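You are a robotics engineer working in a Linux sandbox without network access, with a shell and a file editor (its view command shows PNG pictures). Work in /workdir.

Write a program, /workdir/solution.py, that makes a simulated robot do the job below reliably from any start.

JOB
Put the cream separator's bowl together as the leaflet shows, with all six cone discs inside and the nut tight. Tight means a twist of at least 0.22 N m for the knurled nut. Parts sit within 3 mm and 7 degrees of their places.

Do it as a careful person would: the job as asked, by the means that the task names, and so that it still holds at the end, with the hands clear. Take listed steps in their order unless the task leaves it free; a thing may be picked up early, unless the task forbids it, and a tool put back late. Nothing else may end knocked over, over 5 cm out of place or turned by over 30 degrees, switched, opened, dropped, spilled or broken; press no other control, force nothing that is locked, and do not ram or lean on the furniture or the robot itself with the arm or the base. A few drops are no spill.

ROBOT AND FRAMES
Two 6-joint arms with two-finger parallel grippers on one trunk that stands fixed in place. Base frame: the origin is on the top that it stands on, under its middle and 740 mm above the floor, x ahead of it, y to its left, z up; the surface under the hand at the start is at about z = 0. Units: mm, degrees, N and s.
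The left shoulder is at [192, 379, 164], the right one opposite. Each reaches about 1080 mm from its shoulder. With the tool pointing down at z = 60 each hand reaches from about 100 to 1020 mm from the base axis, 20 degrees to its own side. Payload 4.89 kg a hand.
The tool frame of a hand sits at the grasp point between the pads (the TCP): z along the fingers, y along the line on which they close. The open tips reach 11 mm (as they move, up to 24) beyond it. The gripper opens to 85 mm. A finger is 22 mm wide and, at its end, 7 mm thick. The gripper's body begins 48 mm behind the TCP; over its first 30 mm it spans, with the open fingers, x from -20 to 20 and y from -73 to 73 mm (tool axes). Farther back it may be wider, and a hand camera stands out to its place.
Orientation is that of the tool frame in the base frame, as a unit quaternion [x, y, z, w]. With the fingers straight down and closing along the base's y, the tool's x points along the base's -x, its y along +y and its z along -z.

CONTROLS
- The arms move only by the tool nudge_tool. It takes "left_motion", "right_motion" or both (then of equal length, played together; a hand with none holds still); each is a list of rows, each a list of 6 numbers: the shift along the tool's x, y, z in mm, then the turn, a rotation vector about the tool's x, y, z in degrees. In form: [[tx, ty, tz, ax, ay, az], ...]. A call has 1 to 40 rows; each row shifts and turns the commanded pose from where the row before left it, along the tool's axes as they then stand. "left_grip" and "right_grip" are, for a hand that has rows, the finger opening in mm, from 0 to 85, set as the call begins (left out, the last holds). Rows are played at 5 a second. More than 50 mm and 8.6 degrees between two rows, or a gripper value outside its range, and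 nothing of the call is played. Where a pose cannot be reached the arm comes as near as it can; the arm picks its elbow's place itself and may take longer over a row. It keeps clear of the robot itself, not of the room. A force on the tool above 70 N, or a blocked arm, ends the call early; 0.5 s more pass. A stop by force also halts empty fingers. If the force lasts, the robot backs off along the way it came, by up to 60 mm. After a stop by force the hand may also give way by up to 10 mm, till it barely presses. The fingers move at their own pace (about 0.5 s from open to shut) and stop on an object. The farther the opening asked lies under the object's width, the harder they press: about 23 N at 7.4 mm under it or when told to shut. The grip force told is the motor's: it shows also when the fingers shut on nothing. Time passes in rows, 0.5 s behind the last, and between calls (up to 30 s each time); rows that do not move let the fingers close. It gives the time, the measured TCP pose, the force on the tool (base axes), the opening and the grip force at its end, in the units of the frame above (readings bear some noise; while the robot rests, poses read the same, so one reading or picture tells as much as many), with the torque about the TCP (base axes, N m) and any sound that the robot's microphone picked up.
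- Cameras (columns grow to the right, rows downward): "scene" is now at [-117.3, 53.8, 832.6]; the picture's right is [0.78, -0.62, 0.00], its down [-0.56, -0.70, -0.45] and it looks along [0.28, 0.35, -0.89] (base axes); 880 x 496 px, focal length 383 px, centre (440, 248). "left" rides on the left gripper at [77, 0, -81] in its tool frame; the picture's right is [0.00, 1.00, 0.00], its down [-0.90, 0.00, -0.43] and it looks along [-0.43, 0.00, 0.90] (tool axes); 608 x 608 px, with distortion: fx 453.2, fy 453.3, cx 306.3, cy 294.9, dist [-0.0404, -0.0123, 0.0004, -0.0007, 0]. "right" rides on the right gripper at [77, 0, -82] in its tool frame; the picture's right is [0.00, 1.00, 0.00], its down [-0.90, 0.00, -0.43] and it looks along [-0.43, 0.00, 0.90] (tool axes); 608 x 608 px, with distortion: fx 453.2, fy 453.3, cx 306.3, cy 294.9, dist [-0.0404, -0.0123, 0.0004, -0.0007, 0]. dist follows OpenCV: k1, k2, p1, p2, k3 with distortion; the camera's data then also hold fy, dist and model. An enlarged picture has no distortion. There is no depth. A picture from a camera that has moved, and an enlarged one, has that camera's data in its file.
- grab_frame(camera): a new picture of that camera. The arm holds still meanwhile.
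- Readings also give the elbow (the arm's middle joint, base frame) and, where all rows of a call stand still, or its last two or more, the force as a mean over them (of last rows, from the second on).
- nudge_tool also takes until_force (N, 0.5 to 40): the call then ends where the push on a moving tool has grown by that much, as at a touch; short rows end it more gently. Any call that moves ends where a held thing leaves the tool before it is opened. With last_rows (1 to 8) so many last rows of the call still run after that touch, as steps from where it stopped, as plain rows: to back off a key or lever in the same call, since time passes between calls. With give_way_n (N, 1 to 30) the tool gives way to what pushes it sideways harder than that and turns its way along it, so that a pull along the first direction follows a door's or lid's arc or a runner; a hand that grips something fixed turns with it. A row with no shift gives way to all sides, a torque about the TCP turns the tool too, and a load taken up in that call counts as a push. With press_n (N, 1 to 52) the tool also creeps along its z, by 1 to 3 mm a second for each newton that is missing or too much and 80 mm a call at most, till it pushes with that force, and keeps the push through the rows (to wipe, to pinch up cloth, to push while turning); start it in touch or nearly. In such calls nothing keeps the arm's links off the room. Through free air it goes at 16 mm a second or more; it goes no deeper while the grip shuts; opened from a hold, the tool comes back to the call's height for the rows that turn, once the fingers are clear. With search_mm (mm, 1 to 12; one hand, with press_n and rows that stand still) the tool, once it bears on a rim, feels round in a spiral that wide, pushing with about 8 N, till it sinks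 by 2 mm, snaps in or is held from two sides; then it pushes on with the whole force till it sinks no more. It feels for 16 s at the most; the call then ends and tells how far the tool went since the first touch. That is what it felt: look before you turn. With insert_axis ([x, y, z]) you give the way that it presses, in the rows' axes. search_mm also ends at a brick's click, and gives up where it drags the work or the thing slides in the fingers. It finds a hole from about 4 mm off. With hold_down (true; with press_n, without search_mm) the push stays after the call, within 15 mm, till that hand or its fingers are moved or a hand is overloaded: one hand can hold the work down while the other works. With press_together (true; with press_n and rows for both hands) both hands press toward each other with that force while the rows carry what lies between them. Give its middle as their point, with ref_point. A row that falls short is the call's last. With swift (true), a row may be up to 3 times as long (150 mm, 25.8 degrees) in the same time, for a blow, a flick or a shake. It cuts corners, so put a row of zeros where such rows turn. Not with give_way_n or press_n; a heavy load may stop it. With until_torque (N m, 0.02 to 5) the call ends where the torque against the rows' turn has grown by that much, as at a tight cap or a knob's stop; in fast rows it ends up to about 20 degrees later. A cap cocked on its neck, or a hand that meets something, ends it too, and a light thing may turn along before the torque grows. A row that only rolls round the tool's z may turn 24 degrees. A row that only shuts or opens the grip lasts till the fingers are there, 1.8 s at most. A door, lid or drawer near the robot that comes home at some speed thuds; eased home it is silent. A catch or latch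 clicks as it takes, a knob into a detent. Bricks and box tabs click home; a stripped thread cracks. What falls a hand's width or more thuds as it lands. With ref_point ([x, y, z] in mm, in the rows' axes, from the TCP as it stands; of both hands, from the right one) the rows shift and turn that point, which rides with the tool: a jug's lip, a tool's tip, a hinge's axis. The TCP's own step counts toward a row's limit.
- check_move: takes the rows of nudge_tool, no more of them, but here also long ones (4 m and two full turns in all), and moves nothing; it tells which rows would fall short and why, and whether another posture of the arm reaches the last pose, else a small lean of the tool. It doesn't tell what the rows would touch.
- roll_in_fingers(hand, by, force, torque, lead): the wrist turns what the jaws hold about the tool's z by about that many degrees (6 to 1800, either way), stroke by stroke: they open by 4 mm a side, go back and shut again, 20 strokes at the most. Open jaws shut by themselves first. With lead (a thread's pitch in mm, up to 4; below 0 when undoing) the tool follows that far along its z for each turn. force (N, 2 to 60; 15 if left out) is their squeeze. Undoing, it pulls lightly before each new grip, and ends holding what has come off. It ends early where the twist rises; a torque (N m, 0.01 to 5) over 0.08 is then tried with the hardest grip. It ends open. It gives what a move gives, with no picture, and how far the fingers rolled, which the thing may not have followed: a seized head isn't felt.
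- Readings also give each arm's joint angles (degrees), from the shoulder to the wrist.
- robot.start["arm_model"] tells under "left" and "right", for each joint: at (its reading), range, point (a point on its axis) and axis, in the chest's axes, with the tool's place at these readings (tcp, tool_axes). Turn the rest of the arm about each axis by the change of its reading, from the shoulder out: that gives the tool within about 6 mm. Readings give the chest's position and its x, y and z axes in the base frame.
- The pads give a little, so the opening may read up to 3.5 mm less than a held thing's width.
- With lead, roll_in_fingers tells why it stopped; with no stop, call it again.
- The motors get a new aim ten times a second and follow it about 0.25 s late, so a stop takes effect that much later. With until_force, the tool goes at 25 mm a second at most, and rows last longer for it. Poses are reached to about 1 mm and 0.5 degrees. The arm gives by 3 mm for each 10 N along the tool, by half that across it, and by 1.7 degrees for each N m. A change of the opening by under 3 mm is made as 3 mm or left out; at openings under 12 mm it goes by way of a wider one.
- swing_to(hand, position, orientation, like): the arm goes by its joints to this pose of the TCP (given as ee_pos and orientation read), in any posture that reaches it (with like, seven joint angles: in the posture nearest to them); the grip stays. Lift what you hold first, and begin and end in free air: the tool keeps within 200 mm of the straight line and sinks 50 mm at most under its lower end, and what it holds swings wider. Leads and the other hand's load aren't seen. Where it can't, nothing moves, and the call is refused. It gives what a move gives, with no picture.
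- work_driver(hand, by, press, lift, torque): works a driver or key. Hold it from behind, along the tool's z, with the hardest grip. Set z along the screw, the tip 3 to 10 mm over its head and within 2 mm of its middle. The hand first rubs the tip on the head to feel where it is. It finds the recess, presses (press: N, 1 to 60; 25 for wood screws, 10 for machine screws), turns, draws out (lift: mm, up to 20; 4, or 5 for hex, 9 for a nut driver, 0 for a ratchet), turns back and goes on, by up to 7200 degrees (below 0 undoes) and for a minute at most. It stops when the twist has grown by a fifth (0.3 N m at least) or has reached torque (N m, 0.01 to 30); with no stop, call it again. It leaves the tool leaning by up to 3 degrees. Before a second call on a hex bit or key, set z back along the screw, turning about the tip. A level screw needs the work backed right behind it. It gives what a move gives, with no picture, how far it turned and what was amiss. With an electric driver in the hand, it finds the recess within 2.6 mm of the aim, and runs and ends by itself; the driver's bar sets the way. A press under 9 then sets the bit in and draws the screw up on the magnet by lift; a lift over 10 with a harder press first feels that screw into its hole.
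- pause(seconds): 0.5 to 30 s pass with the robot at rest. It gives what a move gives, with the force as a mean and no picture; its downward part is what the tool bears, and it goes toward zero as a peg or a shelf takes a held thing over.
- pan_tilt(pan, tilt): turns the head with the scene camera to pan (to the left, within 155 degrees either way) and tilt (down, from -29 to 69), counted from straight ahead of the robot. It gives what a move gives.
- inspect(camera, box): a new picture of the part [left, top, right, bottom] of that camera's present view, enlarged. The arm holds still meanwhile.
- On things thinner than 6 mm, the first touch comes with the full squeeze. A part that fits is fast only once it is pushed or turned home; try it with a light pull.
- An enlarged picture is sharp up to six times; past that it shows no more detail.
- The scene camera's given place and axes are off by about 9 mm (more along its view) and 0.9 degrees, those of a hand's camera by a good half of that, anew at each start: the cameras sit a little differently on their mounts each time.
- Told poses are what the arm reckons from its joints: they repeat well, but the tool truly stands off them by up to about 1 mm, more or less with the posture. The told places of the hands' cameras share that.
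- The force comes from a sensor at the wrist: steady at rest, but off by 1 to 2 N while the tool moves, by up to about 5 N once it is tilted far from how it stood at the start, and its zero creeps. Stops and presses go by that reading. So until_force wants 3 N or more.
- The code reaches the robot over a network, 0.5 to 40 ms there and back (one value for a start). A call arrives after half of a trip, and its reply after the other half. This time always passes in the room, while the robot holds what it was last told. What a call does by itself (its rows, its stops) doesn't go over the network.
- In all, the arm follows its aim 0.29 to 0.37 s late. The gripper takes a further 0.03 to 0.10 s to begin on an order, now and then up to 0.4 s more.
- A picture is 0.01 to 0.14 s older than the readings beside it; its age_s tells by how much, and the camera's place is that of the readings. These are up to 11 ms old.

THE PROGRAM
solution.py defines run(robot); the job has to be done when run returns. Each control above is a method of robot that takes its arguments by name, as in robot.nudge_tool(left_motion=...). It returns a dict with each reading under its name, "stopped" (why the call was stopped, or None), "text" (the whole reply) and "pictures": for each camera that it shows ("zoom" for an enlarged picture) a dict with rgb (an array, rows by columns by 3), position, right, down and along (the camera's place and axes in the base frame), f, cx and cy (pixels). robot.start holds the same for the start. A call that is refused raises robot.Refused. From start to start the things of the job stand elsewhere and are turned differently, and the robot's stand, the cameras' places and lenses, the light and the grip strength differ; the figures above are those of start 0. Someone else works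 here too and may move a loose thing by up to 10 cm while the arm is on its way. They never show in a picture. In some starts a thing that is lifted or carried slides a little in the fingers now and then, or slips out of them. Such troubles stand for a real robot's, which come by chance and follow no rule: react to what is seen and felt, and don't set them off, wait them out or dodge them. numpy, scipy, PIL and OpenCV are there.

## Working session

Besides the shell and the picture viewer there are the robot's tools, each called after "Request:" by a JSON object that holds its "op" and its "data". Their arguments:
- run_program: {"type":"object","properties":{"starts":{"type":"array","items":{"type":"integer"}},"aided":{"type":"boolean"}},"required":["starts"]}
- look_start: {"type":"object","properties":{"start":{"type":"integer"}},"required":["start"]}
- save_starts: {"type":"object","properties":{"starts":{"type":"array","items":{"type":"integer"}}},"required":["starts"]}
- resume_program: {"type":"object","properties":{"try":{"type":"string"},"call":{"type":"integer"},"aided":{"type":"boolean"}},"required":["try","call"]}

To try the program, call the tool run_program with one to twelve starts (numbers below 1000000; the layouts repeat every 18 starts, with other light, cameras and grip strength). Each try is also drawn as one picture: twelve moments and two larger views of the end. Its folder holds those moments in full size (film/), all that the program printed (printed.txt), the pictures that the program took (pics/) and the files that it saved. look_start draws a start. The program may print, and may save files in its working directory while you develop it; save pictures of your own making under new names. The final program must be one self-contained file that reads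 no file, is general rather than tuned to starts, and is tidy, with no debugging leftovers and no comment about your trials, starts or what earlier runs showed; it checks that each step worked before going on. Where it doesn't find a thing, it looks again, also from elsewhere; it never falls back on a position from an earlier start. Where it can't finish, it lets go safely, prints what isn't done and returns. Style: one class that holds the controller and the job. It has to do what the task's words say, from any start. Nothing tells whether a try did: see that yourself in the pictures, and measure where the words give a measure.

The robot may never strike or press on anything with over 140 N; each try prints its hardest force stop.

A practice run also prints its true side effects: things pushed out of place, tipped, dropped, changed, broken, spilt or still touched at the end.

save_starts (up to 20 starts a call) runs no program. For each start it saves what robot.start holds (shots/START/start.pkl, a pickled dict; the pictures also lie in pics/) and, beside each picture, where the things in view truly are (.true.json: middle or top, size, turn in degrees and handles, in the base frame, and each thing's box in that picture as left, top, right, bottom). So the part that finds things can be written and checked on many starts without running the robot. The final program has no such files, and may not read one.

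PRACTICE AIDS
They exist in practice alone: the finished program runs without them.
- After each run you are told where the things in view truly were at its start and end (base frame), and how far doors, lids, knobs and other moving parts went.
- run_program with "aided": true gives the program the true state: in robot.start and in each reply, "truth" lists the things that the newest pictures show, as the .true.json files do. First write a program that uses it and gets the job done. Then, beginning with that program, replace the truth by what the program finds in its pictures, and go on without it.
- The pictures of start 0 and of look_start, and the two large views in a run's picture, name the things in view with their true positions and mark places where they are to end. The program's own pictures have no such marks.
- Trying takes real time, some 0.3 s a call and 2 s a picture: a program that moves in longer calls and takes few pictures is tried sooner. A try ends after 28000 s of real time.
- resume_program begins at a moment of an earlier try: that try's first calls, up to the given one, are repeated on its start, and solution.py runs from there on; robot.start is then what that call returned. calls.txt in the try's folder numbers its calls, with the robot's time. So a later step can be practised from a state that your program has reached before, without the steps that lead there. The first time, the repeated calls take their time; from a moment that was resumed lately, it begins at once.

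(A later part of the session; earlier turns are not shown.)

```bash
cd /workdir && sed -n 266,520p src/p4_job.py
```

```text
    def park(self, hand, spheres):
        """Takes an arm to wait clear of these spheres, off the work and on its own side; tells whether it got there.
        It stays where it is while the tall spindle, which its shoulder may sweep over, has not been found."""
        if self.bowl is None and not self.load:
            return False
        stations = self.usable(hand, self.stations[hand])
        stations = stations[self.room_from(hand, stations, self.spheres(OTHER[hand])) > 20]
        places, rooms = linkage(hand, stations).tool[:, :3, 3], self.room_from(hand, stations, spheres)
        work = np.reshape([thing.pose[:3, 3] for thing in self.things], (-1, 3))
        off_the_work = cdist(places, work).min(axis=1, initial=550)
        way = np.linalg.norm((stations - self.joints(hand)) * JOINT_LEVER, axis=1)
        from_home = np.maximum(SIDE[hand] * places[:, 1], -200) + places[:, 0].clip(0) / 2
        order = np.argsort(way / 20 + from_home - rooms.clip(None, 160) - off_the_work / 3)
        for index in order[rooms[order] > 25][:16:4]:
            path = self.plan(hand, stations[index], shun_other=True)
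            if path is not None:
                self.follow(hand, path)
                return True
        return False

    def make_way(self, hand, postures):
        """Sees to it that the other arm is clear of these postures of the hand's arm, and tells whether it is.
        After trouble, one that cannot get away may be passed more closely."""
        centres, radii = arm_spheres(hand, postures, self.on_hand(hand))
        other, swept = OTHER[hand], (centres.reshape(-1, 3), np.tile(radii, len(postures)))
        room = self.room_from(other, self.joints(other), swept)[0]
        return room > 25 or self.park(other, swept) or room > max(25 - 8 * self.troubles, 0)

    def travel(self, hand, tool, onward=(), then=()):
        """Takes a hand to a pose round all that is in the way, and then straight through some more. The other arm
        also leaves room for the onward poses; if it is shut in, this one first steps back."""
        goals = np.array([joints_for(hand, pose) for pose in (tool, *onward)])
        if not np.isfinite(goals).all():
            raise RuntimeError(f'the {hand} hand cannot reach there')
        for stepped_back in (False, True):
            path = self.plan(hand, goals[0], shun_other=False)
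            if path is not None:
                swept = [postures_between(start, end, 50.0) for start, end in zip(path, path[1:])]
                if not self.make_way(hand, np.vstack([*swept, goals])):
                    path = self.plan(hand, goals[0], shun_other=True) if self.make_way(hand, goals) else None
            if path is not None:
                break
            if stepped_back or not self.park(hand, self.spheres(OTHER[hand])):
                raise RuntimeError(f'no clear way for the {hand} hand')
        self.follow(hand, path, [tool, tool, *then] if then else [tool])

    # ----- looking

    def look(self, hand):
        """A view from a hand's camera. It also corrects the places of the things that are known only roughly, though
        it doesn't tell well enough from afar that one has left its stand."""
        picture = self.call('inspect', camera=hand, box=[0, 0, 608, 608])['pictures']['zoom']
        tool = self.tool(hand)
        view = make_view(picture, tool @ self.mounts.get(hand, CAMERA_MOUNT), tool, self.opening(hand))
        rough = [thing for thing in self.things if thing.score < 1 and in_picture(view, thing.pose[:3, 3], 20)]
        for found in detect(view, {thing.part.name: thing.part for thing in rough}.values())[::-1]:
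            for thing in rough:
                if (found.part is thing.part and found.score > SURE and apart(found.pose, thing.pose) < 45
                        and found.pose[2, 3] > min(thing.pose[2, 3], thing.part.rests[0]) - 1):
                    thing.pose, thing.score = found.pose, 1.0 if hand in self.mounts else found.score
        return view

    def way_to_look(self, hand, pose, new_side=False):
        """The tool's pose to look from right above a place, or None. For a new side it is turned, if there is room."""
        place, yaw = pose[:3, 3], yaw_of(self.aim[hand]) + 180
        tilts, turns = grid((0, -20), np.arange(-180, 180, 30)).T
        options = [[pointing_down(place, yaw + turn, tilt) @ frame(-max(190 - place[2], 135) * UP)]
                   for tilt, turn in zip(tilts, turns)]
        ratings = self.rate(hand, options, self.on_hand(hand))
        ratings -= 15 * (tilts < 0) + 3 * new_side * (60 - abs(turns)).clip(0)
        return options[ratings.argmax()][0] if np.isfinite(ratings.max()) else None

    def look_at(self, hand, pose, new_side=False):
        tool = self.way_to_look(hand, pose, new_side)
        if tool is None:
            raise RuntimeError(f'the {hand} hand has no room to look')
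        self.travel(hand, tool)
        return self.look(hand)

    def turn_head(self, pan, tilt):
        if not np.allclose(self.reading['head pan, tilt'], (pan, tilt), atol=1):
            self.call('pan_tilt', pan=pan, tilt=tilt)

    def survey(self):
        """Finds the bench's sides and the leaflet."""
        for pan, tilt in HEAD_POSES:
            self.turn_head(pan, tilt)
            self.head_views.append(make_view(self.call('grab_frame', camera='scene')['pictures']['scene']))
        centres, radii = self.spheres(*HANDS)
        robot = np.vstack([centres, MAST[:-1, :3]]), np.r_[radii, MAST[:-1, 3]]
        self.leaflet = find_leaflet(self.head_views, *robot)
        self.sides = find_sides(self.head_views, *robot, self.leaflet)

    def all_of(self, part):
        return [thing for thing in self.things if thing.part is part]

    def forget(self, thing):
        """Strikes a thing from the list; its stand stays. The ring has only the stand from which it first goes."""
        self.things = [other for other in self.things if other is not thing]
        if thing.part is not RING or not self.fixtures:
            self.fixtures += stand_under(thing.part, thing.pose)

    def lose(self, thing):
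        self.forget(thing)
        self.lost_at = thing.pose
        if thing.score < 1:
            self.mirages.append(thing)
        raise RuntimeError(f'the {thing.part.name} is no longer where it was seen')

    @property
    def bowl(self):
        return next(iter(self.all_of(BOWLS[self.placed])), None)

    def count_placed(self, count):
        self.bowl.part, self.placed = BOWLS[count], count

    def expected(self, part):
        """How many of a part should stand on the bench."""
        parts = [BOWLS[self.placed]] + [part for part, _ in STEPS[self.placed:]]
        return sum(other is part for other in parts) - bool(self.load and self.load.part is part)

    def missing(self):
        return [part for part in (BOWLS[self.placed], *PARTS[1:]) if len(self.all_of(part)) < self.expected(part)]

    def hidden(self, eye, points, hands):
        """Which points the leaflet, the robot's body or these arms hide from an eye."""
        rays = points[:, None] + (eye - points)[:, None] * np.linspace(0, 0.6, 30)[:, None]
        hidden = (gap_to_leaflet(rays, self.leaflet) < 0).any(axis=1)
        if hands:
            centres, radii = self.spheres(*hands)
            columns = [(x, y, top - 50, radius) for hand in HANDS for x, y, radius, top in COLUMN[hand]]
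            body = np.vstack([MAST[:-4], columns, np.c_[centres, radii]])
            hidden |= behind_spheres(eye, points, body[:, :3], body[:, 3])
        return hidden

    def could_show(self, view, place):
        """Whether a picture could show a part at this place, rather than the robot or the leaflet's drawings."""
        return (gap_to_leaflet(place, self.leaflet) > 12 and gap_to_cylinders(place[None], BODY)[0] > -15
                and not self.hidden(view.pose[:3, 3], place[None], ())[0])

    def clash(self, first, second):
        """Whether two things are too close to be both real. A coloured part that fell may lie on another one."""
        part = STEPS[self.done][0]
        if self.troubles and part.colour != 'steel' and (first.part is part) != (second.part is part):
            return False
        return apart(first.pose, second.pose) < 0.75 * (first.part.radius + second.part.radius)

    def keep_best(self, view, found, least):
        """Adds what was found to the things known, keeping the best matches of each kind."""
        for thing in found:
            thing.score -= 0.12 * any(other.part is thing.part and apart(other.pose, thing.pose) < 35
                                      for other in self.mirages)
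        found = [thing for thing in found if thing.score > least and self.could_show(view, thing.pose[:3, 3])]
        candidates, self.things = sorted(self.things + found, key=lambda thing: -thing.score), []
        for thing in candidates:
            if len(self.all_of(thing.part)) < self.expected(thing.part) and not any(
                    self.clash(thing, other) for other in self.things):
                self.things.append(thing)

    def take_note(self, view):
        """Notes the parts that a picture shows. One that the fingers have been at may also lie any way up, and so may
        any that stays missing."""
        self.keep_best(view, detect(view, list(filter(self.expected, (BOWLS[self.placed], *PARTS[1:])))), SURE)
        for part in [part for part in self.missing() if part.name in self.touched or self.troubles > 3]:
            alike = [thing.pose for thing in self.things if thing.part.colour == part.colour == 'steel']
            places = [place for place in patches_of(view, part) if self.on_bench(place, -20)
                      and self.could_show(view, place) and all(apart(frame(place), pose) > 30 for pose in alike)]
            self.keep_best(view, [fit_any_way(view, part, place) for place in places[:3]], LIKELY)

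    def search(self):
        """Looks with the head, and then with the hands, until every part is accounted for."""
        cells = grid(np.arange(-150, 760, 25), np.arange(-520, 720, 25), [25])
        cells = cells[self.on_bench(cells, -150) & (gap_to_leaflet(cells, self.leaflet) > 0)]
        cells = cells[gap_to_cylinders(cells, BODY) > 0]
        seen = {'head': np.zeros(len(cells)), 'hand': np.zeros(len(cells))}   # how well, from 0 to 1
        looks = {'head': 0, 'hand': 0}
        while self.missing():
            if looks['hand'] > 8:
                raise RuntimeError(f'the {self.missing()[0].name} is nowhere to be seen')
            places = [thing.pose[:3, 3] for thing in self.things] or [(250, 0, 0)]
            middle = np.mean(places, axis=0) if self.lost_at is None else self.lost_at[:3, 3] * [1, 1, 0]
            likely = np.exp(-np.linalg.norm(cells - middle, axis=1) / (220 if self.lost_at is None else 60))
            for thing in self.things:
                likely *= gap_to_cylinders(cells - 25 * UP, cylinders_round(thing.part, thing.pose)) > 8
            gain, head, box, shown = self.best_tile(cells, likely * (1 - seen['head']) * (1 - seen['hand']))
            likely *= 1 - 0.97 * seen['head']
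            if gain > 0.12 * likely @ (1 - seen['hand']) and looks['head'] < 9 + 3 * looks['hand']:
                self.turn_head(*head)
                view, eye = make_view(self.call('inspect', camera='scene', box=box)['pictures']['zoom']), 'head'
            else:
                if self.load:
                    self.set_aside()
                (view, shown), eye = self.look_from_elsewhere(cells, likely, seen['hand']), 'hand'
            looks[eye] += 1
            seen[eye] = np.maximum(seen[eye], shown)
            self.take_note(view)
        self.lost_at = None

    def best_tile(self, cells, weights):
        """The part of the head's view that shows the most weight: gain, head pose, box and the cells shown."""
        tiles = []
        for head, view in zip(HEAD_POSES, self.head_views):
            clear = ~self.hidden(view.pose[:3, 3], cells, HANDS)
            corners = grid(*(np.linspace(0, room, 1 + int(room / 20)).round() for room in view.size - TILE))
            within = project(view, cells) - corners[:, None]
            shown = np.all((within > 26) & (within < TILE - 26), axis=2) & clear
            best = (shown @ weights).argmax()
            box = np.r_[corners[best], corners[best] + TILE].astype(int).tolist()
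            tiles.append((shown[best] @ weights, head, box, shown[best]))
        return max(tiles, key=lambda tile: tile[0])

    def look_from_elsewhere(self, cells, weights, seen):
        """Takes a hand's camera to where it sees the most weight better than it was seen before, and gives its view
        and how well that shows each cell; after trouble it goes closer. While the tall spindle's place is unknown, the
        arm whose shoulder may sweep over it stays still."""
        hands = sorted(HANDS, key=lambda hand: weights @ (np.linalg.norm(cells - SHOULDER[hand], axis=1) < 300))
        options = []
        for hand in hands if self.bowl else hands[:1]:
            stations = self.usable(hand, self.stations[hand])
            stations[:, 5] = self.random.uniform(-160, 160, len(stations))
            stations = stations[self.gaps(hand, stations, self.on_hand(hand)).min(axis=1) > 0]
            if not self.bowl:
                stations = stations[self.room_from(hand, stations, self.spheres(OTHER[hand])) > 40]
            for joints, tool in zip(stations, linkage(hand, stations).tool):
                camera = tool @ CAMERA_MOUNT
                x, y, depth = apply(inverse(camera), cells).T
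                shown = (abs(x) < 0.5 * depth) & (y > -0.5 * depth) & (y < 0.25 * depth)
                shown[shown] = ~self.hidden(camera[:3, 3], cells[shown], [OTHER[hand]])
                shown = shown * np.interp(depth + 30 * min(self.troubles, 4), (320, 500, 620), (1, 0.55, 0))
                way = np.linalg.norm((joints - self.joints(hand)) * JOINT_LEVER)
                options.append(((shown - 0.9 * seen).clip(0) @ weights / (1500 + way), hand, joints, tool, shown))
        for _, hand, joints, tool, shown in sorted(options, key=lambda option: -option[0])[:9:3]:
            if self.plan(hand, joints, shun_other=not self.bowl) is not None:
                self.travel(hand, tool)
                return self.look(hand), shown
        raise RuntimeError('there is no clear way to look from elsewhere')

    def locate(self, hand, view, thing):
        """Corrects a thing's pose from a hand's view of it, and forgets it if it isn't there. It is taken to stand
        level unless a calibrated camera clearly shows otherwise."""
        part, others = thing.part, [other for other in self.things if other is not thing]
        guesses = [found.pose for found in detect(view, [part])[:12] if apart(found.pose, thing.pose) < 130
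                   and all(apart(found.pose, other.pose) > 40 for other in others)]
        fits = [fit(view, part, guess, (3, 3, 6, 10, 10), pivot=part.height / 2 * UP)
                for guess in (*guesses[:2], thing.pose)]
        free = max(fits, key=lambda result: result[1] + likeness(view, part, result[0]))[0]
        sink = min(free[2, 3] - np.array(part.rests), key=abs)
        level = fit(view, part, upright(slid_to(view, free, -sink)[:3, 3], yaw_of(free)), (1, 1, 0, 0, 0))[0]
        free_score, level_score = likeness(view, part, free), likeness(view, part, level)
        if max(free_score, level_score) < SURE:
            self.lose(thing)
        askew = (lean_of(free) > 4 or abs(sink) > 3) and free_score > level_score + 0.1 * (sink < 7)
        thing.pose, thing.score = free if askew and hand in self.mounts else level, 2.0

    def study(self, hand, thing):
```

```bash
cd /workdir && sed -n 520,762p src/p4_job.py
```

```text
    def study(self, hand, thing):
        """Finds out from two sides how a part lies that may have fallen, and forgets it if it isn't there.
        Which end of a reversible part is its top stays as it was thought to be."""
        part, views, poses = thing.part, [], [thing.pose]
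        for new_side in (False, True):
            middle = middle_of(part, thing.pose)
            views.append(self.look_at(hand, frame(middle), new_side))
            patches = [place for place in patches_of(views[-1], part) if np.linalg.norm(place - middle) < 55]
            poses += [thing.pose] + [fit_any_way(views[-1], part, place).pose for place in (middle, *patches[:1])]
            thing.pose, merit = best_of(views, part, poses)
        if merit < LIKELY - 0.05:
            self.lose(thing)
        if part.reversible and thing.pose[:3, 2] @ poses[0][:3, 2] < -0.5:
            thing.pose = turned_over(part, thing.pose)
        thing.score = 2.0

    def look_closer(self, thing):
        """Studies a thing with a hand that has room to look at it; without one, the thing is looked for anew."""
        hands = [hand for hand in HANDS if self.way_to_look(hand, frame(middle_of(thing.part, thing.pose))) is not None]
        if not hands:
            self.lose(thing)
        self.study(max(hands, key=lambda hand: hand in self.mounts), thing)

    def best_tour(self, hand, things):
        """The one of these things that a hand can best look at from three sides, and its poses for that."""
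        stances = ((-90, 170, 57), (-90, 260, 0), (0, 260, 57), (0, 170, 0), (90, 170, 57), (90, 260, 0))
        targets = [(thing, yaw) for thing in things or [self.bowl] for yaw in range(0, 360, 30)]
        options = [[pointing_down(thing.pose[:3, 3] + ahead * heading(yaw + turn) + height * UP, yaw + turn)
                    for turn, height, ahead in stances] for thing, yaw in targets]
        ratings = self.rate(hand, options, self.on_hand(hand))
        if not np.isfinite(ratings.max()):
            raise RuntimeError(f'the {hand} hand has no room to calibrate its camera')
        return targets[ratings.argmax()][0], options[ratings.argmax()]

    def calibrate(self, hand):
        """Finds how a hand's camera really sits, from six views of one of the larger parts on the bare bench."""
        standing = [thing for thing in self.things if thing.part.height > 30 and lean_of(thing.pose) < 1
                    and abs(thing.pose[2, 3]) < 1]
        thing = self.best_tour(hand, standing)[0]
        self.locate(hand, self.look_at(hand, thing.pose), thing)
        tools = self.best_tour(hand, [thing])[1]
        views, poses = [], []
        for index, tool in enumerate(tools):
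            self.travel(hand, tool, tools[index + 1:])
            views.append(self.look(hand))
            self.locate(hand, views[-1], thing)
            poses.append(thing.pose)
        mount = CAMERA_MOUNT
        for spread in ((8, 8, 18, 0, 0), (2, 2, 5, 0, 0)):
            sightings = []
            for index, view in enumerate(views):
                place = apply(view.tool @ mount @ inverse(view.pose), poses[index][:3, 3])
                view.pose = view.tool @ mount
                poses[index] = fit(view, thing.part, upright(place, yaw_of(poses[index])), spread)[0]
                sightings.append(apply(inverse(view.pose), poses[index][:3, 3]))
            mount, place, error = solve_mount([view.tool for view in views], np.array(sightings))
        thing.pose = upright((*place[:2], 0), yaw_of(thing.pose))
        if error > 0.7:
            raise RuntimeError(f'the views of the {thing.part.name} do not agree')
        self.mounts[hand] = mount

    # ----- taking and setting down

    def opening_for(self, width):
        """How far the fingers open to go round a part. After trouble it may lie close to something."""
        return width + (8.0 if self.troubles else 14.0)

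    def best_grip(self, hand, thing):
        """A hand's best grip on a thing: its rating, and the tool's poses to look, over it, on it and lifted."""
        part, pose = thing.part, thing.pose
        low, top = heights_of(part, pose)
        any_tilt = has_fallen(pose) or part is RING and self.troubles > 1
        tilts = [tilt for tilt in range(-165, 181, 15) if width_at(part, tilt) < 70] if any_tilt else part.tilts
        yaws, tilts = grid(np.arange(0, 360, 10), tilts).T
        grasps = np.array([pose @ grip_on(part, yaw, tilt) for yaw, tilt in zip(yaws, tilts)])
        widths = np.array([width_at(part, tilt) for tilt in tilts])
        tips = np.array([lowest_tip(grasp, width + 7) for grasp, width in zip(grasps, widths)])
        free_below = stand_under(part, pose) and not (part is RING and self.troubles)
        rises = (low - (9 if free_below else 0.5) - tips).clip(0)
        grasps[:, 2, 3] += rises
        slant = frame(-25 * UP * (has_fallen(pose) and part is not RING))   # keeps the fingers off a raised rim
        options = np.array([[grasp @ frame(-max(100, (grasp[2, 3] - 150) / min(grasp[2, 2], -0.4)) * UP),
                             raised(grasp, top + 28 - tip) @ slant, grasp, raised(grasp, CARRY - low)]
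                            for grasp, tip in zip(grasps, tips + rises)])
        ratings = np.full(len(options), -np.inf)
        possible = (rises <= 5) & (grasps[:, 2, 2] < -0.3)
        for width in set(widths[possible]):
            these = possible & (widths == width)
            ratings[these] = self.rate(hand, options[these], hand_spheres(self.opening_for(width)), thing)
        ratings -= (tilts != part.tilts[0]) * (100 + abs(tilts - part.tilts[0])) + 100 * regrips_needed(part, tilts)
        ratings -= (part is CARRIER and not any_tilt) * abs(wrap(yaws - 30, 60))
        ratings -= 3 * (tips.max() - tips if part is RING else has_fallen(pose) * (rises + 50 * abs(grasps[:, 2, 1])))
        return ratings.max(), options[ratings.argmax()]

    def way_to_take(self, hand, thing):
        rating, way = self.best_grip(hand, thing)
        if not np.isfinite(rating):
            raise RuntimeError(f'the {hand} hand cannot get at the {thing.part.name}')
        return way

    def way_onto(self, part, grip, site, foot):
        """The tool's poses that put a part, held by a grip, onto the spindle: to look, above it, and lowered as far
        as the palm clears the spindle and the fingers clear what lies under the part."""
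        above = raised(site, CARRY) @ grip
        limits = [BOSS_LIMIT - above[2, 3]] if part is RING else [
            PALM_LIMIT + abs(tilt_of(above)) / 3 - above[2, 3], foot + 3 - lowest_tip(above, part.width)]
        lowered = raised(above, max(foot - CARRY, *limits))
        return [frame((STAND_OFF + tilt_of(above)) * unit(-above[:3, 0] * [1, 1, 0])) @ above, above, lowered]

    def access(self, hand, bowl, part):
        """The share of all sides from which a hand could put such a part on a bowl that stands so."""
        if gap_to_cylinders(bowl.pose[None, :3, 3], BODY)[0] < BASE.radius + 12:
            return 0.0
        options = [self.way_onto(part, grip_on(part, 0, part.tilts[0]), bowl.pose @ upright((0, 0, 0), yaw), 0)
                   for yaw in range(0, 360, 20)]
        return np.isfinite(self.rate(hand, options, hand_spheres(part.width + 14), bowl)).mean()

    def serving_hands(self, part):
        return [hand for hand in HANDS if self.access(hand, self.bowl, part) > (0.1 if part is RING else 0.3)]

    def hand_for(self, things, hands):
        """Of these hands and things, the pair that suits best, or None. Repeated trouble changes the hand."""
        favour = 25 if self.troubles < 3 else -60
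        pairs = [(self.best_grip(hand, thing)[0] + favour * (hand == self.hand) + 25 * (hand in self.mounts),
                  hand, thing) for hand in hands for thing in things]
        pairs = [pair for pair in pairs if np.isfinite(pair[0])]
        return max(pairs, key=lambda pair: pair[0])[1:] if pairs else None

    def take(self, hand, thing):
        """Picks a thing up."""
        part, self.hand = thing.part, hand
        self.grip[hand] = self.opening_for(part.width)
        if hand not in self.mounts:
            self.calibrate(hand)
        may_have_fallen = has_fallen(thing.pose) or self.troubles and thing.pose[2, 3] < 22 and thing is not self.bowl
        if may_have_fallen:
            self.study(hand, thing)
        look, over, grasp, lifted = self.way_to_take(hand, thing)
        for _ in range(0 if may_have_fallen and lean_of(thing.pose) > 4 else 3):
            self.travel(hand, look, [over, grasp, lifted])
            self.locate(hand, self.look(hand), thing)
            look, over, grasp, lifted = self.way_to_take(hand, thing)
            if apart(self.tool(hand), look) < 40:
                break
        width = width_at(part, tilt_of(inverse(thing.pose) @ grasp))
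        self.grip[hand] = self.opening_for(width)
        self.travel(hand, look, [over, grasp, lifted], then=[lifted, over])
        self.touched.add(part.name)
        short = self.lower(hand, grasp)
        if short > 4.5:
            raise RuntimeError(f'the fingers met something {short:.0f} mm above their hold on the {part.name}')
        self.set_fingers(hand, 0)
        if abs(self.opening(hand) - width) > 4:
            raise RuntimeError(f'the fingers shut on {self.opening(hand):.0f} mm, not on the {part.name}')
        self.load = Record(part=part, pose=inverse(self.tool(hand)) @ thing.pose, width=width, troubles=0)
        self.forget(thing)
        self.move(hand, *[raised(self.aim[hand], rise) for rise in (5, 12, 22, 40)], lifted)

    def let_go(self, hand):
        """Opens the fingers just clear of the load and draws the hand up."""
        load, self.load = self.load, None
        self.set_fingers(hand, load.width + (6 if load.part is RING else 12))
        self.draw_up(hand)

    def draw_up(self, hand):
        """Raises a hand clear of the parts, as far as the arm reaches."""
        rise = 190 - self.aim[hand][2, 3]
        if self.carries(hand):
            rise = max(rise, CARRY - heights_of(self.load.part, self.aim[hand] @ self.load.pose)[0])
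        poses = [raised(self.aim[hand], share * max(rise, 0)) for share in (1, 0.8, 0.6, 0.4)]
        self.move(hand, next((pose for pose in poses if joints_for(hand, pose)[2] > 10), self.aim[hand]))

    def free_sites(self, part, near):
        """Places on the bare bench with room for a part and the fingers, the nearest first."""
        places = grid(np.arange(60, 460, 20), np.arange(-260, 460, 20), [0])
        room = np.minimum(gap_to_cylinders(places, self.cylinders()), gap_to_leaflet(places, self.leaflet) - 30)
        if self.lost_at is not None:
            room[np.linalg.norm(places - self.lost_at[:3, 3] * [1, 1, 0], axis=1) < 150] = 0
        places = places[self.on_bench(places, 110) & (room > part.radius + 20)]
        return [upright(place) for place in places[np.argsort(np.linalg.norm(places - near[:3, 3], axis=1))]]

    def way_down(self, hand, site):
        """The tool's poses that set the load on a site as near to upright as its grip allows, or None. Held from its
        side, a part may be set down leaning, and drops onto its foot. Held from below, it is laid on its side or at
        least so that there is room for a next grip from farther up."""
        part, grip = self.load.part, inverse(self.load.pose)
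        tilt, options, next_grips = tilt_of(grip), [], []
        if regrips_needed(part, tilt) == 0:
            leans = np.arange(0, np.clip(abs(tilt) - 27, 1, 46), 15)
        else:
            leans, next_tilt = ((part.lying, part.lying + 15), 90) if regrips_needed(part, tilt) == 1 else ((180,), 135)
            next_grips = [grip_on(part, np.degrees(np.arctan2(-grip[0, 1], grip[1, 1])), np.copysign(next_tilt, tilt))]
        leans, yaws = grid(leans, np.arange(0, 360, 20)).T
        for lean, yaw in zip(leans, yaws):
            stance = upright(site[:3, 3], yaw) @ frame(turn=-np.copysign(lean, tilt) * grip[:3, 1])
            stance = stance @ frame(-part.height / 2 * UP)
            tool = raised(stance @ grip, -min(heights_of(part, stance)[0], lowest_tip(stance @ grip, self.load.width)))
            options.append([raised(tool, CARRY), raised(tool, 50), tool])
            options[-1] += [tool @ self.load.pose @ next_grip for next_grip in next_grips]
        ratings = self.rate(hand, options, self.on_hand(hand), Record(part=part, pose=site)) - leans
        return options[ratings.argmax()][:3] if np.isfinite(ratings.max()) else None

    def put_down(self, hand, sites):
        """Sets the load on the first of the sites that the hand can get to."""
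        part = self.load.part
        for site in sites:
            way = self.way_down(hand, site)
            if way:
                self.travel(hand, way[0], way[1:])
                with suppress(RuntimeError):
                    self.measure_load(self.look(hand))
                way = self.way_down(hand, site)
            if way:
                self.travel(hand, way[0], way[1:])
                if self.lower(hand, raised(way[-1], -4)) > 12:
                    self.fixtures.append((*site[:2, 3], part.radius, 4))
                    raise RuntimeError(f'the {part.name} met something on its way down')
                pose = self.tool(hand) @ self.load.pose
                pose = upright((*pose[:2, 3], 0), yaw_of(pose)) if lean_of(pose) < 60 else pose
                self.things.append(Record(part=part, pose=pose, score=2.0))
                self.let_go(hand)
                return
        raise RuntimeError(f'there is no room to put the {part.name} down')

    def set_aside(self):
        """Puts the load down where it can be worked with: the bowl where both hands get to its spindle, and a part
        where a hand that gets to the spindle can take it well."""
        part, here = self.load.part, self.tool(self.hand)
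        sites = self.free_sites(part, here)
        if part is BOWLS[self.placed]:
            def merit(site):
                bowl = Record(part=part, pose=site)
                for_ring = min(0.2, max(self.access(hand, bowl, RING) for hand in HANDS)) if part is BOWLS[0] else 0
                for_discs = min(0.7, *(self.access(hand, bowl, DISC) for hand in HANDS))
                return for_discs + 5 * for_ring - 0.5 * bars_shoulder(site) - apart(site, here) / 800
            sites = sorted(sites[:160], key=merit, reverse=True)
        elif self.bowl:
            hands = self.serving_hands(part)
            sites = chain((site for site in sites[:150]
                           if any(self.best_grip(hand, Record(part=part, pose=site))[0] > 10 for hand in hands)), sites)
        self.put_down(self.hand, sites)

    def bring_bowl_within_reach(self, part):
```

```bash
cd /workdir && sed -n 1,330p src/p2_vision.py
```

```text
# ----------------------------------------------------------------------------------------------------- the parts

CELL = 0.25   # grain of the parts' cross sections


def steps_round(solid):
    """Stacked cylinders (radius, top) that enclose a cross section."""
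    radii = np.maximum.accumulate((solid * np.arange(solid.shape[1])).max(axis=1)[::-1])[::-1]
    steps, top = [], 0
    while radii[top]:
        radius, top = radii[top], np.count_nonzero(radii > 0.8 * radii[top])
        steps.append((radius * CELL, top * CELL))
    return steps


def turned_part(name, colour, section, rims, face, limbs=(), hexagons=(), tilts=(0, -15, -25), rests=(0,),
                lying=90, reversible=False, **grip):
    """A part with its cross section (radius, height), of whose corners the rims show as circles and the limbs as
    outlines up to the next corner. Hexagons are (apothem, height); face is a circle that shows the colour."""
    solid = np.zeros((int(110 / CELL), int(45 / CELL)), np.uint8)
    cv2.fillPoly(solid, [np.round(np.array(section) / CELL).astype(np.int32)], 1)
    radius, height = np.max(section, axis=0)
    return Record(name=name, colour=colour, face=face, hexagons=hexagons, radius=radius, height=height,
                  rims=[section[i] for i in rims], limbs=[(section[i], section[i + 1]) for i in limbs],
                  section=np.array(section), solid=cv2.erode(solid, np.ones((3, 3), np.uint8)), bulk=steps_round(solid),
                  tilts=tilts, rests=rests, lying=lying, reversible=reversible, **grip)


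def altered(part, **changes):
    return Record(**{**vars(part), **changes})


# Handling: a part is taken at its point `hold`, where it is `width` thick, `depth` back from the fingertips and with
# the tool at one of the `tilts`. `rests` are the heights at which it may wait on the bench, and `lying` is its lean
# when it lies on its side. A `reversible` part looks the same either way up.
BASE = turned_part(
    'base', 'steel', [(0, 0), (43, 0), (43, 13.8), (33.5, 14), (33.5, 19), (31.3, 24), (5.8, 24), (5.8, 101.5),
                      (5, 103), (0, 103)], rims=[2, 3, 5, 8], limbs=[6], face=(20, 24),
    hold=(0, 0, 60), depth=12, width=12)
RING = turned_part(
    'sealing ring', 'red', [(34.1, 0), (42, 0), (42, 4.4), (41.4, 5), (34.1, 5)], rims=[0, 2, 4], face=(38, 5),
    hold=(0, 38, 2.0), depth=3.2, width=8, tilts=(45,), rests=(14, 0), reversible=True)
CARRIER = turned_part(
    'disc carrier', 'brass', [(6.5, 0), (29, 0), (29, 1.4), (14.8, 17), (9.4, 17), (9.4, 45), (7.8, 49), (6.5, 49)],
    rims=[2, 3, 7], limbs=[2], hexagons=[(7.8, 49), (9.5, 17)], face=(22, 9.2),
    hold=(0, 0, 34.5), depth=12, width=19, lying=112)
DISC = turned_part(
    'cone disc', 'steel', [(28, 0), (31, 0), (31, 2), (16, 19.1), (9.9, 19.1), (9.9, 16), (15, 16)],
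    rims=[2, 3], limbs=[2], hexagons=[(9.9, 19.1)], face=(23.5, 10.6),
    hold=(0, 0, 1), depth=4, width=62, rests=(27, 12, 0))
TOP_DISC = turned_part(
    'top disc', 'blue', [(28, 0), (31, 0), (31, 2), (16, 19.2), (15, 19.2), (15, 32.5), (14.5, 33), (11.7, 33),
                         (11.7, 16)], rims=[2, 5, 7], limbs=[2, 4], face=(23.5, 10.6),
    hold=(0, 0, 27), depth=6, width=30, lying=117)
HOOD = turned_part(
    'hood', 'steel', [(35, 0), (42, 0), (42, 3.1), (37.8, 3.1), (37.8, 36), (20.4, 56), (20.4, 71), (19.5, 72),
                      (6.7, 72), (6.7, 67), (18, 56), (35, 35)], rims=[2, 4, 5, 6, 8], limbs=[3, 4, 5], face=(13, 72),
    hold=(0, 0, 64.5), depth=7.5, width=41, lying=97)
NUT = turned_part(
    'nut', 'brass', [(6.3, 0), (17, 0.5), (17.3, 13.5), (16.4, 15), (6.3, 15)], rims=[1, 3, 4], face=(11, 15),
    hold=(0, 0, 9), depth=6, width=34, reversible=True)
PARTS = (BASE, RING, CARRIER, DISC, TOP_DISC, HOOD, NUT)

# The leaflet's steps: each part with the height of its foot in the finished bowl.
STEPS = [(RING, 14.0), (CARRIER, 24.0), *((DISC, 26.0 + 3.8 * index) for index in range(6)), (TOP_DISC, 49.0),
         (HOOD, 19.0), (NUT, 91.0)]
LEAFLET = Record(half_width=210.0, half_depth=97.0, height=265.0, lean=np.radians(30))


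def tip_reach(opening):
    """How far the fingertips stand out beyond the TCP at this opening."""
    return np.sqrt(57.0 ** 2 - (opening / 2 - 5) ** 2) - 32


def bowl_after(count):
    """The base with the parts of the first steps on it, as one part."""
    bowl = altered(BASE)
    for part, foot in STEPS[:count]:
        bowl.rims = bowl.rims + [(r, z + foot) for r, z in part.rims]
        bowl.limbs = bowl.limbs + [((r0, z0 + foot), (r1, z1 + foot)) for (r0, z0), (r1, z1) in part.limbs]
        bowl.solid = bowl.solid | np.roll(part.solid, round(foot / CELL), axis=0)
        bowl.bulk = steps_round(bowl.solid)
        bowl.hold = (0, 0, np.clip(foot + part.height + 14, bowl.hold[2], 100))
        if part is RING or part is HOOD:
            bowl.colour, bowl.face = part.colour, (part.face[0], part.face[1] + foot)
    return bowl


BOWLS = [bowl_after(count) for count in range(len(STEPS) + 1)]


def guide_of(bowl, part):
    """The bowl with only the edges of what guides a part on: the carrier's hexagon for a disc, else the spindle."""
    if part is DISC:
        return altered(bowl, rims=[(6.5, 73)], limbs=[], hexagons=[(7.8, 73), (9.5, 69)])
    return altered(bowl, rims=BASE.rims[-1:], limbs=BASE.limbs)


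def with_all_edges(part):
    """The part with those edges too that show only when it doesn't stand upright."""
    corners = [tuple(corner) for corner in part.section if corner[0] > 0]
    limbs = [(low, high) for low, high in zip(corners, corners[1:]) if high[1] > low[1] + 4]
    return altered(part, rims=corners, limbs=limbs)


def surface_of(part):
    """The corners of a part's cross section, turned once round its axis."""
    return heading(np.arange(0, 361, 15))[:, None] * part.section[:, :1] + part.section[:, 1:] * UP


def turned_over(part, pose):
    return pose @ frame(part.height * UP, (180, 0, 0))


def has_fallen(pose):
    return lean_of(pose) > 20


def middle_of(part, pose):
    return apply(pose, part.height / 2 * UP)


def heights_of(part, pose):
    """The heights of a part's lowest and highest points."""
    radii, along = part.section.T
    centres, spread = pose[2, 3] + along * pose[2, 2], radii * np.hypot(*pose[2, :2])
    return (centres - spread).min(), (centres + spread).max()


def at_rest(part, pose):
    """The pose in which a part comes to rest on the bench from this one: upright, on its side or upside down."""
    tip = min(np.array([0, part.lying, 180]) - lean_of(pose), key=abs)
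    middle = middle_of(part, pose)
    pose = frame(middle, tip * unit(np.cross(UP, pose[:3, 2]))) @ frame(-middle) @ pose
    return raised(pose, -heights_of(part, pose)[0])


def cylinders_round(part, pose):
    """Standing cylinders (x, y, radius, top) that enclose a part."""
    x, y, _ = middle_of(part, pose)
    if has_fallen(pose):
        return [(x, y, np.hypot(part.radius, part.height / 2), heights_of(part, pose)[1])]
    return [(x, y, radius, pose[2, 3] + top) for radius, top in part.bulk]


def stand_under(part, pose):
    """Standing cylinders that enclose the board, and for a disc the peg, on which a part waits."""
    x, y, height = pose[:3, 3]
    if part.rests[0] == 0 or abs(height - part.rests[0]) > 3 or lean_of(pose) > 6:
        return []
    return [(x, y, 62, 13), (x, y, 14, 47)] if part is DISC else [(x, y, 62, 13)]


def spheres_round(part, pose):
    """Spheres (x, y, z, radius) round the foot of a part."""
    centres = apply(pose, (part.radius - 6) * heading(np.arange(0, 360, 45)) + 8 * UP)
    return np.c_[centres, np.full(8, 12.0)]


def gap_to_leaflet(points, pose):
    """The gap to the leaflet: a board that leans back, along its pose's y, over its foot plate."""
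    across, depth, height = np.moveaxis(apply(inverse(pose), points), -1, 0)
    face = height * np.sin(LEAFLET.lean) - (depth + LEAFLET.half_depth) * np.cos(LEAFLET.lean)
    return np.max([abs(across) - LEAFLET.half_width, face, depth - LEAFLET.half_depth, height - LEAFLET.height], axis=0)


# -------------------------------------------------------------------------------------------------------- vision

def make_view(picture, pose=None, tool=None, opening=None):
    """A picture with its camera's pose and, for a hand's camera, with that hand's pose and opening."""
    if pose is None:
        pose = np.eye(4)
        pose[:3] = np.c_[picture['right'], picture['down'], picture['along'], picture['position']]
    image = picture['rgb'].astype(np.float32)
    gain = 90 / max(np.median(image), 40)
    image *= gain
    return Record(image=image, smooth=cv2.GaussianBlur(image, (0, 0), 0.8), size=np.array(image.shape[1::-1]),
                  pose=pose, f=picture['f'], centre=np.array([picture['cx'], picture['cy']]) - 0.5,
                  glare=245 * gain, tool=tool, opening=opening, fields={})


def project(view, points):
    local = (points - view.pose[:3, 3]) @ view.pose[:3, :3]
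    return local[..., :2] / np.maximum(local[..., 2:], 1e-3) * view.f + view.centre


def pixels_per_mm(view, point):
    return view.f / max((point - view.pose[:3, 3]) @ view.pose[:3, 2], 1.0)


def in_picture(view, points, border=4):
    pixels = project(view, points)
    return np.all((pixels > border) & (pixels < view.size - 1 - border), axis=-1)


def pick(view, layer, points):
    """The values of a picture-sized layer where the points show."""
    pixels = np.rint(project(view, points).clip(0, view.size - 1)).astype(int)
    return layer[pixels[..., 1], pixels[..., 0]]


def behind_spheres(eye, points, centres, radii):
    """Which points the spheres hide from the eye."""
    rays, depths, hidden = unit(points - eye), np.linalg.norm(points - eye, axis=1), np.zeros(len(points), bool)
    for centre, radius in zip(centres - eye, radii):
        along = rays @ centre
        hidden |= (centre @ centre - along ** 2 < radius ** 2) & (along > 0) & (along < depths)
    return hidden


def in_sight(view, points, solids):
    """Which points the camera sees past the solids (pairs of part and pose) and past its own fingers."""
    eye = view.pose[:3, 3]
    seen = in_picture(view, points)
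    rays = points[:, None] + unit(eye - points)[:, None] * np.arange(1.0, 130, 0.8)[:, None]
    for part, pose in solids:
        local = apply(inverse(pose), rays)
        column = (np.hypot(local[..., 0], local[..., 1]) / CELL + 0.5).astype(int)
        row = np.floor(local[..., 2] / CELL + 0.5).astype(int)
        rows, columns = part.solid.shape
        seen &= ~((row > 0) & part.solid[row.clip(0, rows - 1), column.clip(0, columns - 1)]).any(axis=1)
    if view.tool is not None:
        depths = np.minimum(np.arange(60.0, 150, 2), np.linalg.norm(points - eye, axis=1)[:, None])
        x, y, z = np.moveaxis(apply(inverse(view.tool), eye + unit(points - eye)[:, None] * depths[..., None]), -1, 0)
        out, back = abs(y) - view.opening / 2, tip_reach(view.opening) - z
        seen &= ~((abs(x) < 13) & (back > -2) & (out > -1) & (out < 10 + 0.6 * back)).any(axis=1)
    return seen


def outline(part, eye, spacing):
    """Points and tangents along a part's edges as seen from the eye, all in the part's own frame."""
    points, tangents = [], []
    for radius, height in part.rims:
        angles = np.linspace(0, 360, int(12 + 22 * np.sqrt(radius) / spacing), endpoint=False)
        points.append(radius * heading(angles) + height * UP)
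        tangents.append(heading(angles + 90))
    for apothem, height in part.hexagons:
        angles, along = grid(np.arange(0, 360, 60), np.linspace(-0.45, 0.45, 2 + int(8 / spacing))).T
        points.append(apothem * (heading(angles) + along[:, None] * heading(angles + 90)) + height * UP)
        tangents.append(heading(angles + 90))
    for (r0, z0), (r1, z1) in part.limbs:
        cosine = (r0 + (r1 - r0) / (z1 - z0) * (eye[2] - z0)) / (np.hypot(*eye[:2]) + 1e-9)
        if abs(cosine) < 0.9:
            for side in heading(np.degrees(np.arctan2(eye[1], eye[0]) + np.arccos(cosine) * np.array([-1, 1]))):
                low, high = r0 * side + z0 * UP, r1 * side + z1 * UP
                shares = np.linspace(0.15, 0.85, 2 + int((z1 - z0) / spacing / 3))[:, None]
                points.append(low + shares * (high - low))
                tangents.append(0 * shares + unit(high - low))
    return np.vstack(points), np.vstack(tangents)


def edges_in_sight(view, part, pose, others=(), spacing=1.5):
    """The visible edge points of a part, in its own frame, with their normals in the picture."""
    points, tangents = outline(part, apply(inverse(pose), view.pose[:3, 3]), spacing)
    seen = in_sight(view, apply(pose, points), [(part, pose), *others])
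    points, tangents = points[seen], tangents[seen]
    along = unit(project(view, apply(pose, points + 0.1 * tangents)) - project(view, apply(pose, points)))
    return points, along[:, ::-1] * [1, -1]


def edge_field(view, blur):
    """Per pixel, the direction of the colour edge as a doubled angle, of length near 1 where it is distinct."""
    blur = max(1, round(blur))
    if blur not in view.fields:
        image = cv2.GaussianBlur(view.image, (0, 0), max(0.6, blur / 3))
        gx, gy = cv2.Scharr(image, -1, 1, 0) / 32, cv2.Scharr(image, -1, 0, 1) / 32
        xx, yy, xy = (cv2.GaussianBlur(g.sum(axis=2), (0, 0), blur) for g in (gx * gx, gy * gy, gx * gy))
        view.fields[blur] = (xx - yy + 2j * xy) / (xx + yy + 6.0 / blur)
    return view.fields[blur]


def match(view, part, typical, poses, tolerance, others=()):
    """How well a part's edges, chosen for a typical pose, lie on edges of the picture at each of the poses."""
    points, normals = edges_in_sight(view, part, typical, others, spacing=max(1.5, 2 * tolerance))
    field = edge_field(view, tolerance * pixels_per_mm(view, typical[:3, 3]))
    wanted = (normals[:, 0] - 1j * normals[:, 1]) ** 2 / max(len(points), 1)
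    return np.concatenate([pick(view, field, apply_each(some, points)) @ wanted
                           for some in np.array_split(poses, 1 + len(poses) // 1000)]).real


def nearest_edges(view, pixels, normals, reach):
    """For each pixel, the offset along its normal to the likeliest edge, and that edge's contrast."""
    offsets = np.arange(-np.ceil(reach) - 2, np.ceil(reach) + 2.1, 0.5)
    samples = (pixels[:, None] + normals[:, None] * offsets[:, None]).astype(np.float32)
    profile = cv2.remap(view.smooth, samples, None, cv2.INTER_LINEAR, borderMode=cv2.BORDER_REPLICATE)
    slope = np.linalg.norm(profile[:, 4:] - profile[:, :-4], axis=2) / 2
    before, here, after = slope[:, :-2], slope[:, 1:-1], slope[:, 2:]
    peaks = np.where((here >= before) & (here > after), here, 0)
    best = (np.sqrt(peaks.clip(0, 25)) * np.exp(-0.7 * (offsets[3:-3] / reach) ** 2)).argmax(axis=1)
    before, here, after, contrast = (values[np.arange(len(best)), best] for values in (before, here, after, peaks))
    shift = 0.25 * (before - after) / np.minimum(before - 2 * here + after, -1e-6)
    return offsets[3:-3][best] + shift.clip(-0.5, 0.5), contrast


def edge_errors(view, pose, points, normals, ways, reach):
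    """For a part's edge points: how far the picture's edges lie off them, the contrast of these, and how fast the
    points go toward them as the part moves in each of the ways."""
    pixels = project(view, apply(pose, points))
    moved = [project(view, apply(pose @ frame(0.01 * way[:3], 0.01 * way[3:]), points)) for way in ways]
    return *nearest_edges(view, pixels, normals, reach), ((moved - pixels) * normals).sum(axis=2).T / 0.01


def refine(views, part, pose, free, others=(), reaches=(2.0, 1.2, 0.7, 0.45, 0.45)):
    """Fits the free ones of a part's three shifts and three turns to the edges; gives its pose and the share met."""
    ways = np.eye(6)[list(free)]
    for reach in reaches:
        if reach >= min(1.0, reaches[0]):
            edges = [edges_in_sight(view, part, pose, others) for view in views]
        if min(len(points) for points, _ in edges) < 25:
            return pose, 0.0
        scale = pixels_per_mm(views[-1], pose[:3, 3])
        errors = [edge_errors(view, pose, *seen, ways, max(1.5, reach * scale)) for view, seen in zip(views, edges)]
        offsets, contrast, slopes = map(np.concatenate, zip(*errors))
        step = np.zeros(len(ways))
        for _ in range(4):
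            weights = contrast / (contrast + 4) / (1 + ((offsets - slopes @ step) / max(0.6, 0.4 * reach * scale)) ** 2)
            step = np.linalg.solve(slopes.T * weights @ slopes + 0.02 * scale ** 2 * np.eye(len(ways)),
                                   slopes.T * weights @ offsets)
        pose = pose @ frame(step @ ways[:, :3], step @ ways[:, 3:])
    met = (abs(offsets - slopes @ step) < max(0.7, 0.25 * scale)) & (contrast > 2.0)
    return pose, float(met.mean())


def fit(view, part, guess, spread, others=(), pivot=(0, 0, 0)):
    """The part's best pose within spread (three shifts, two turns about the pivot) of a guess, and its support."""
    free = list(np.flatnonzero(spread))
    draws = np.random.default_rng(0).uniform(-1, 1, (3000, 5)) * spread
    draws[0] = 0
    changes = np.tile(np.eye(4), (len(draws), 1, 1))
    changes[:, :3, :3] = Rotation.from_rotvec(np.c_[draws[:, 3:], np.zeros(len(draws))], degrees=True).as_matrix()
```

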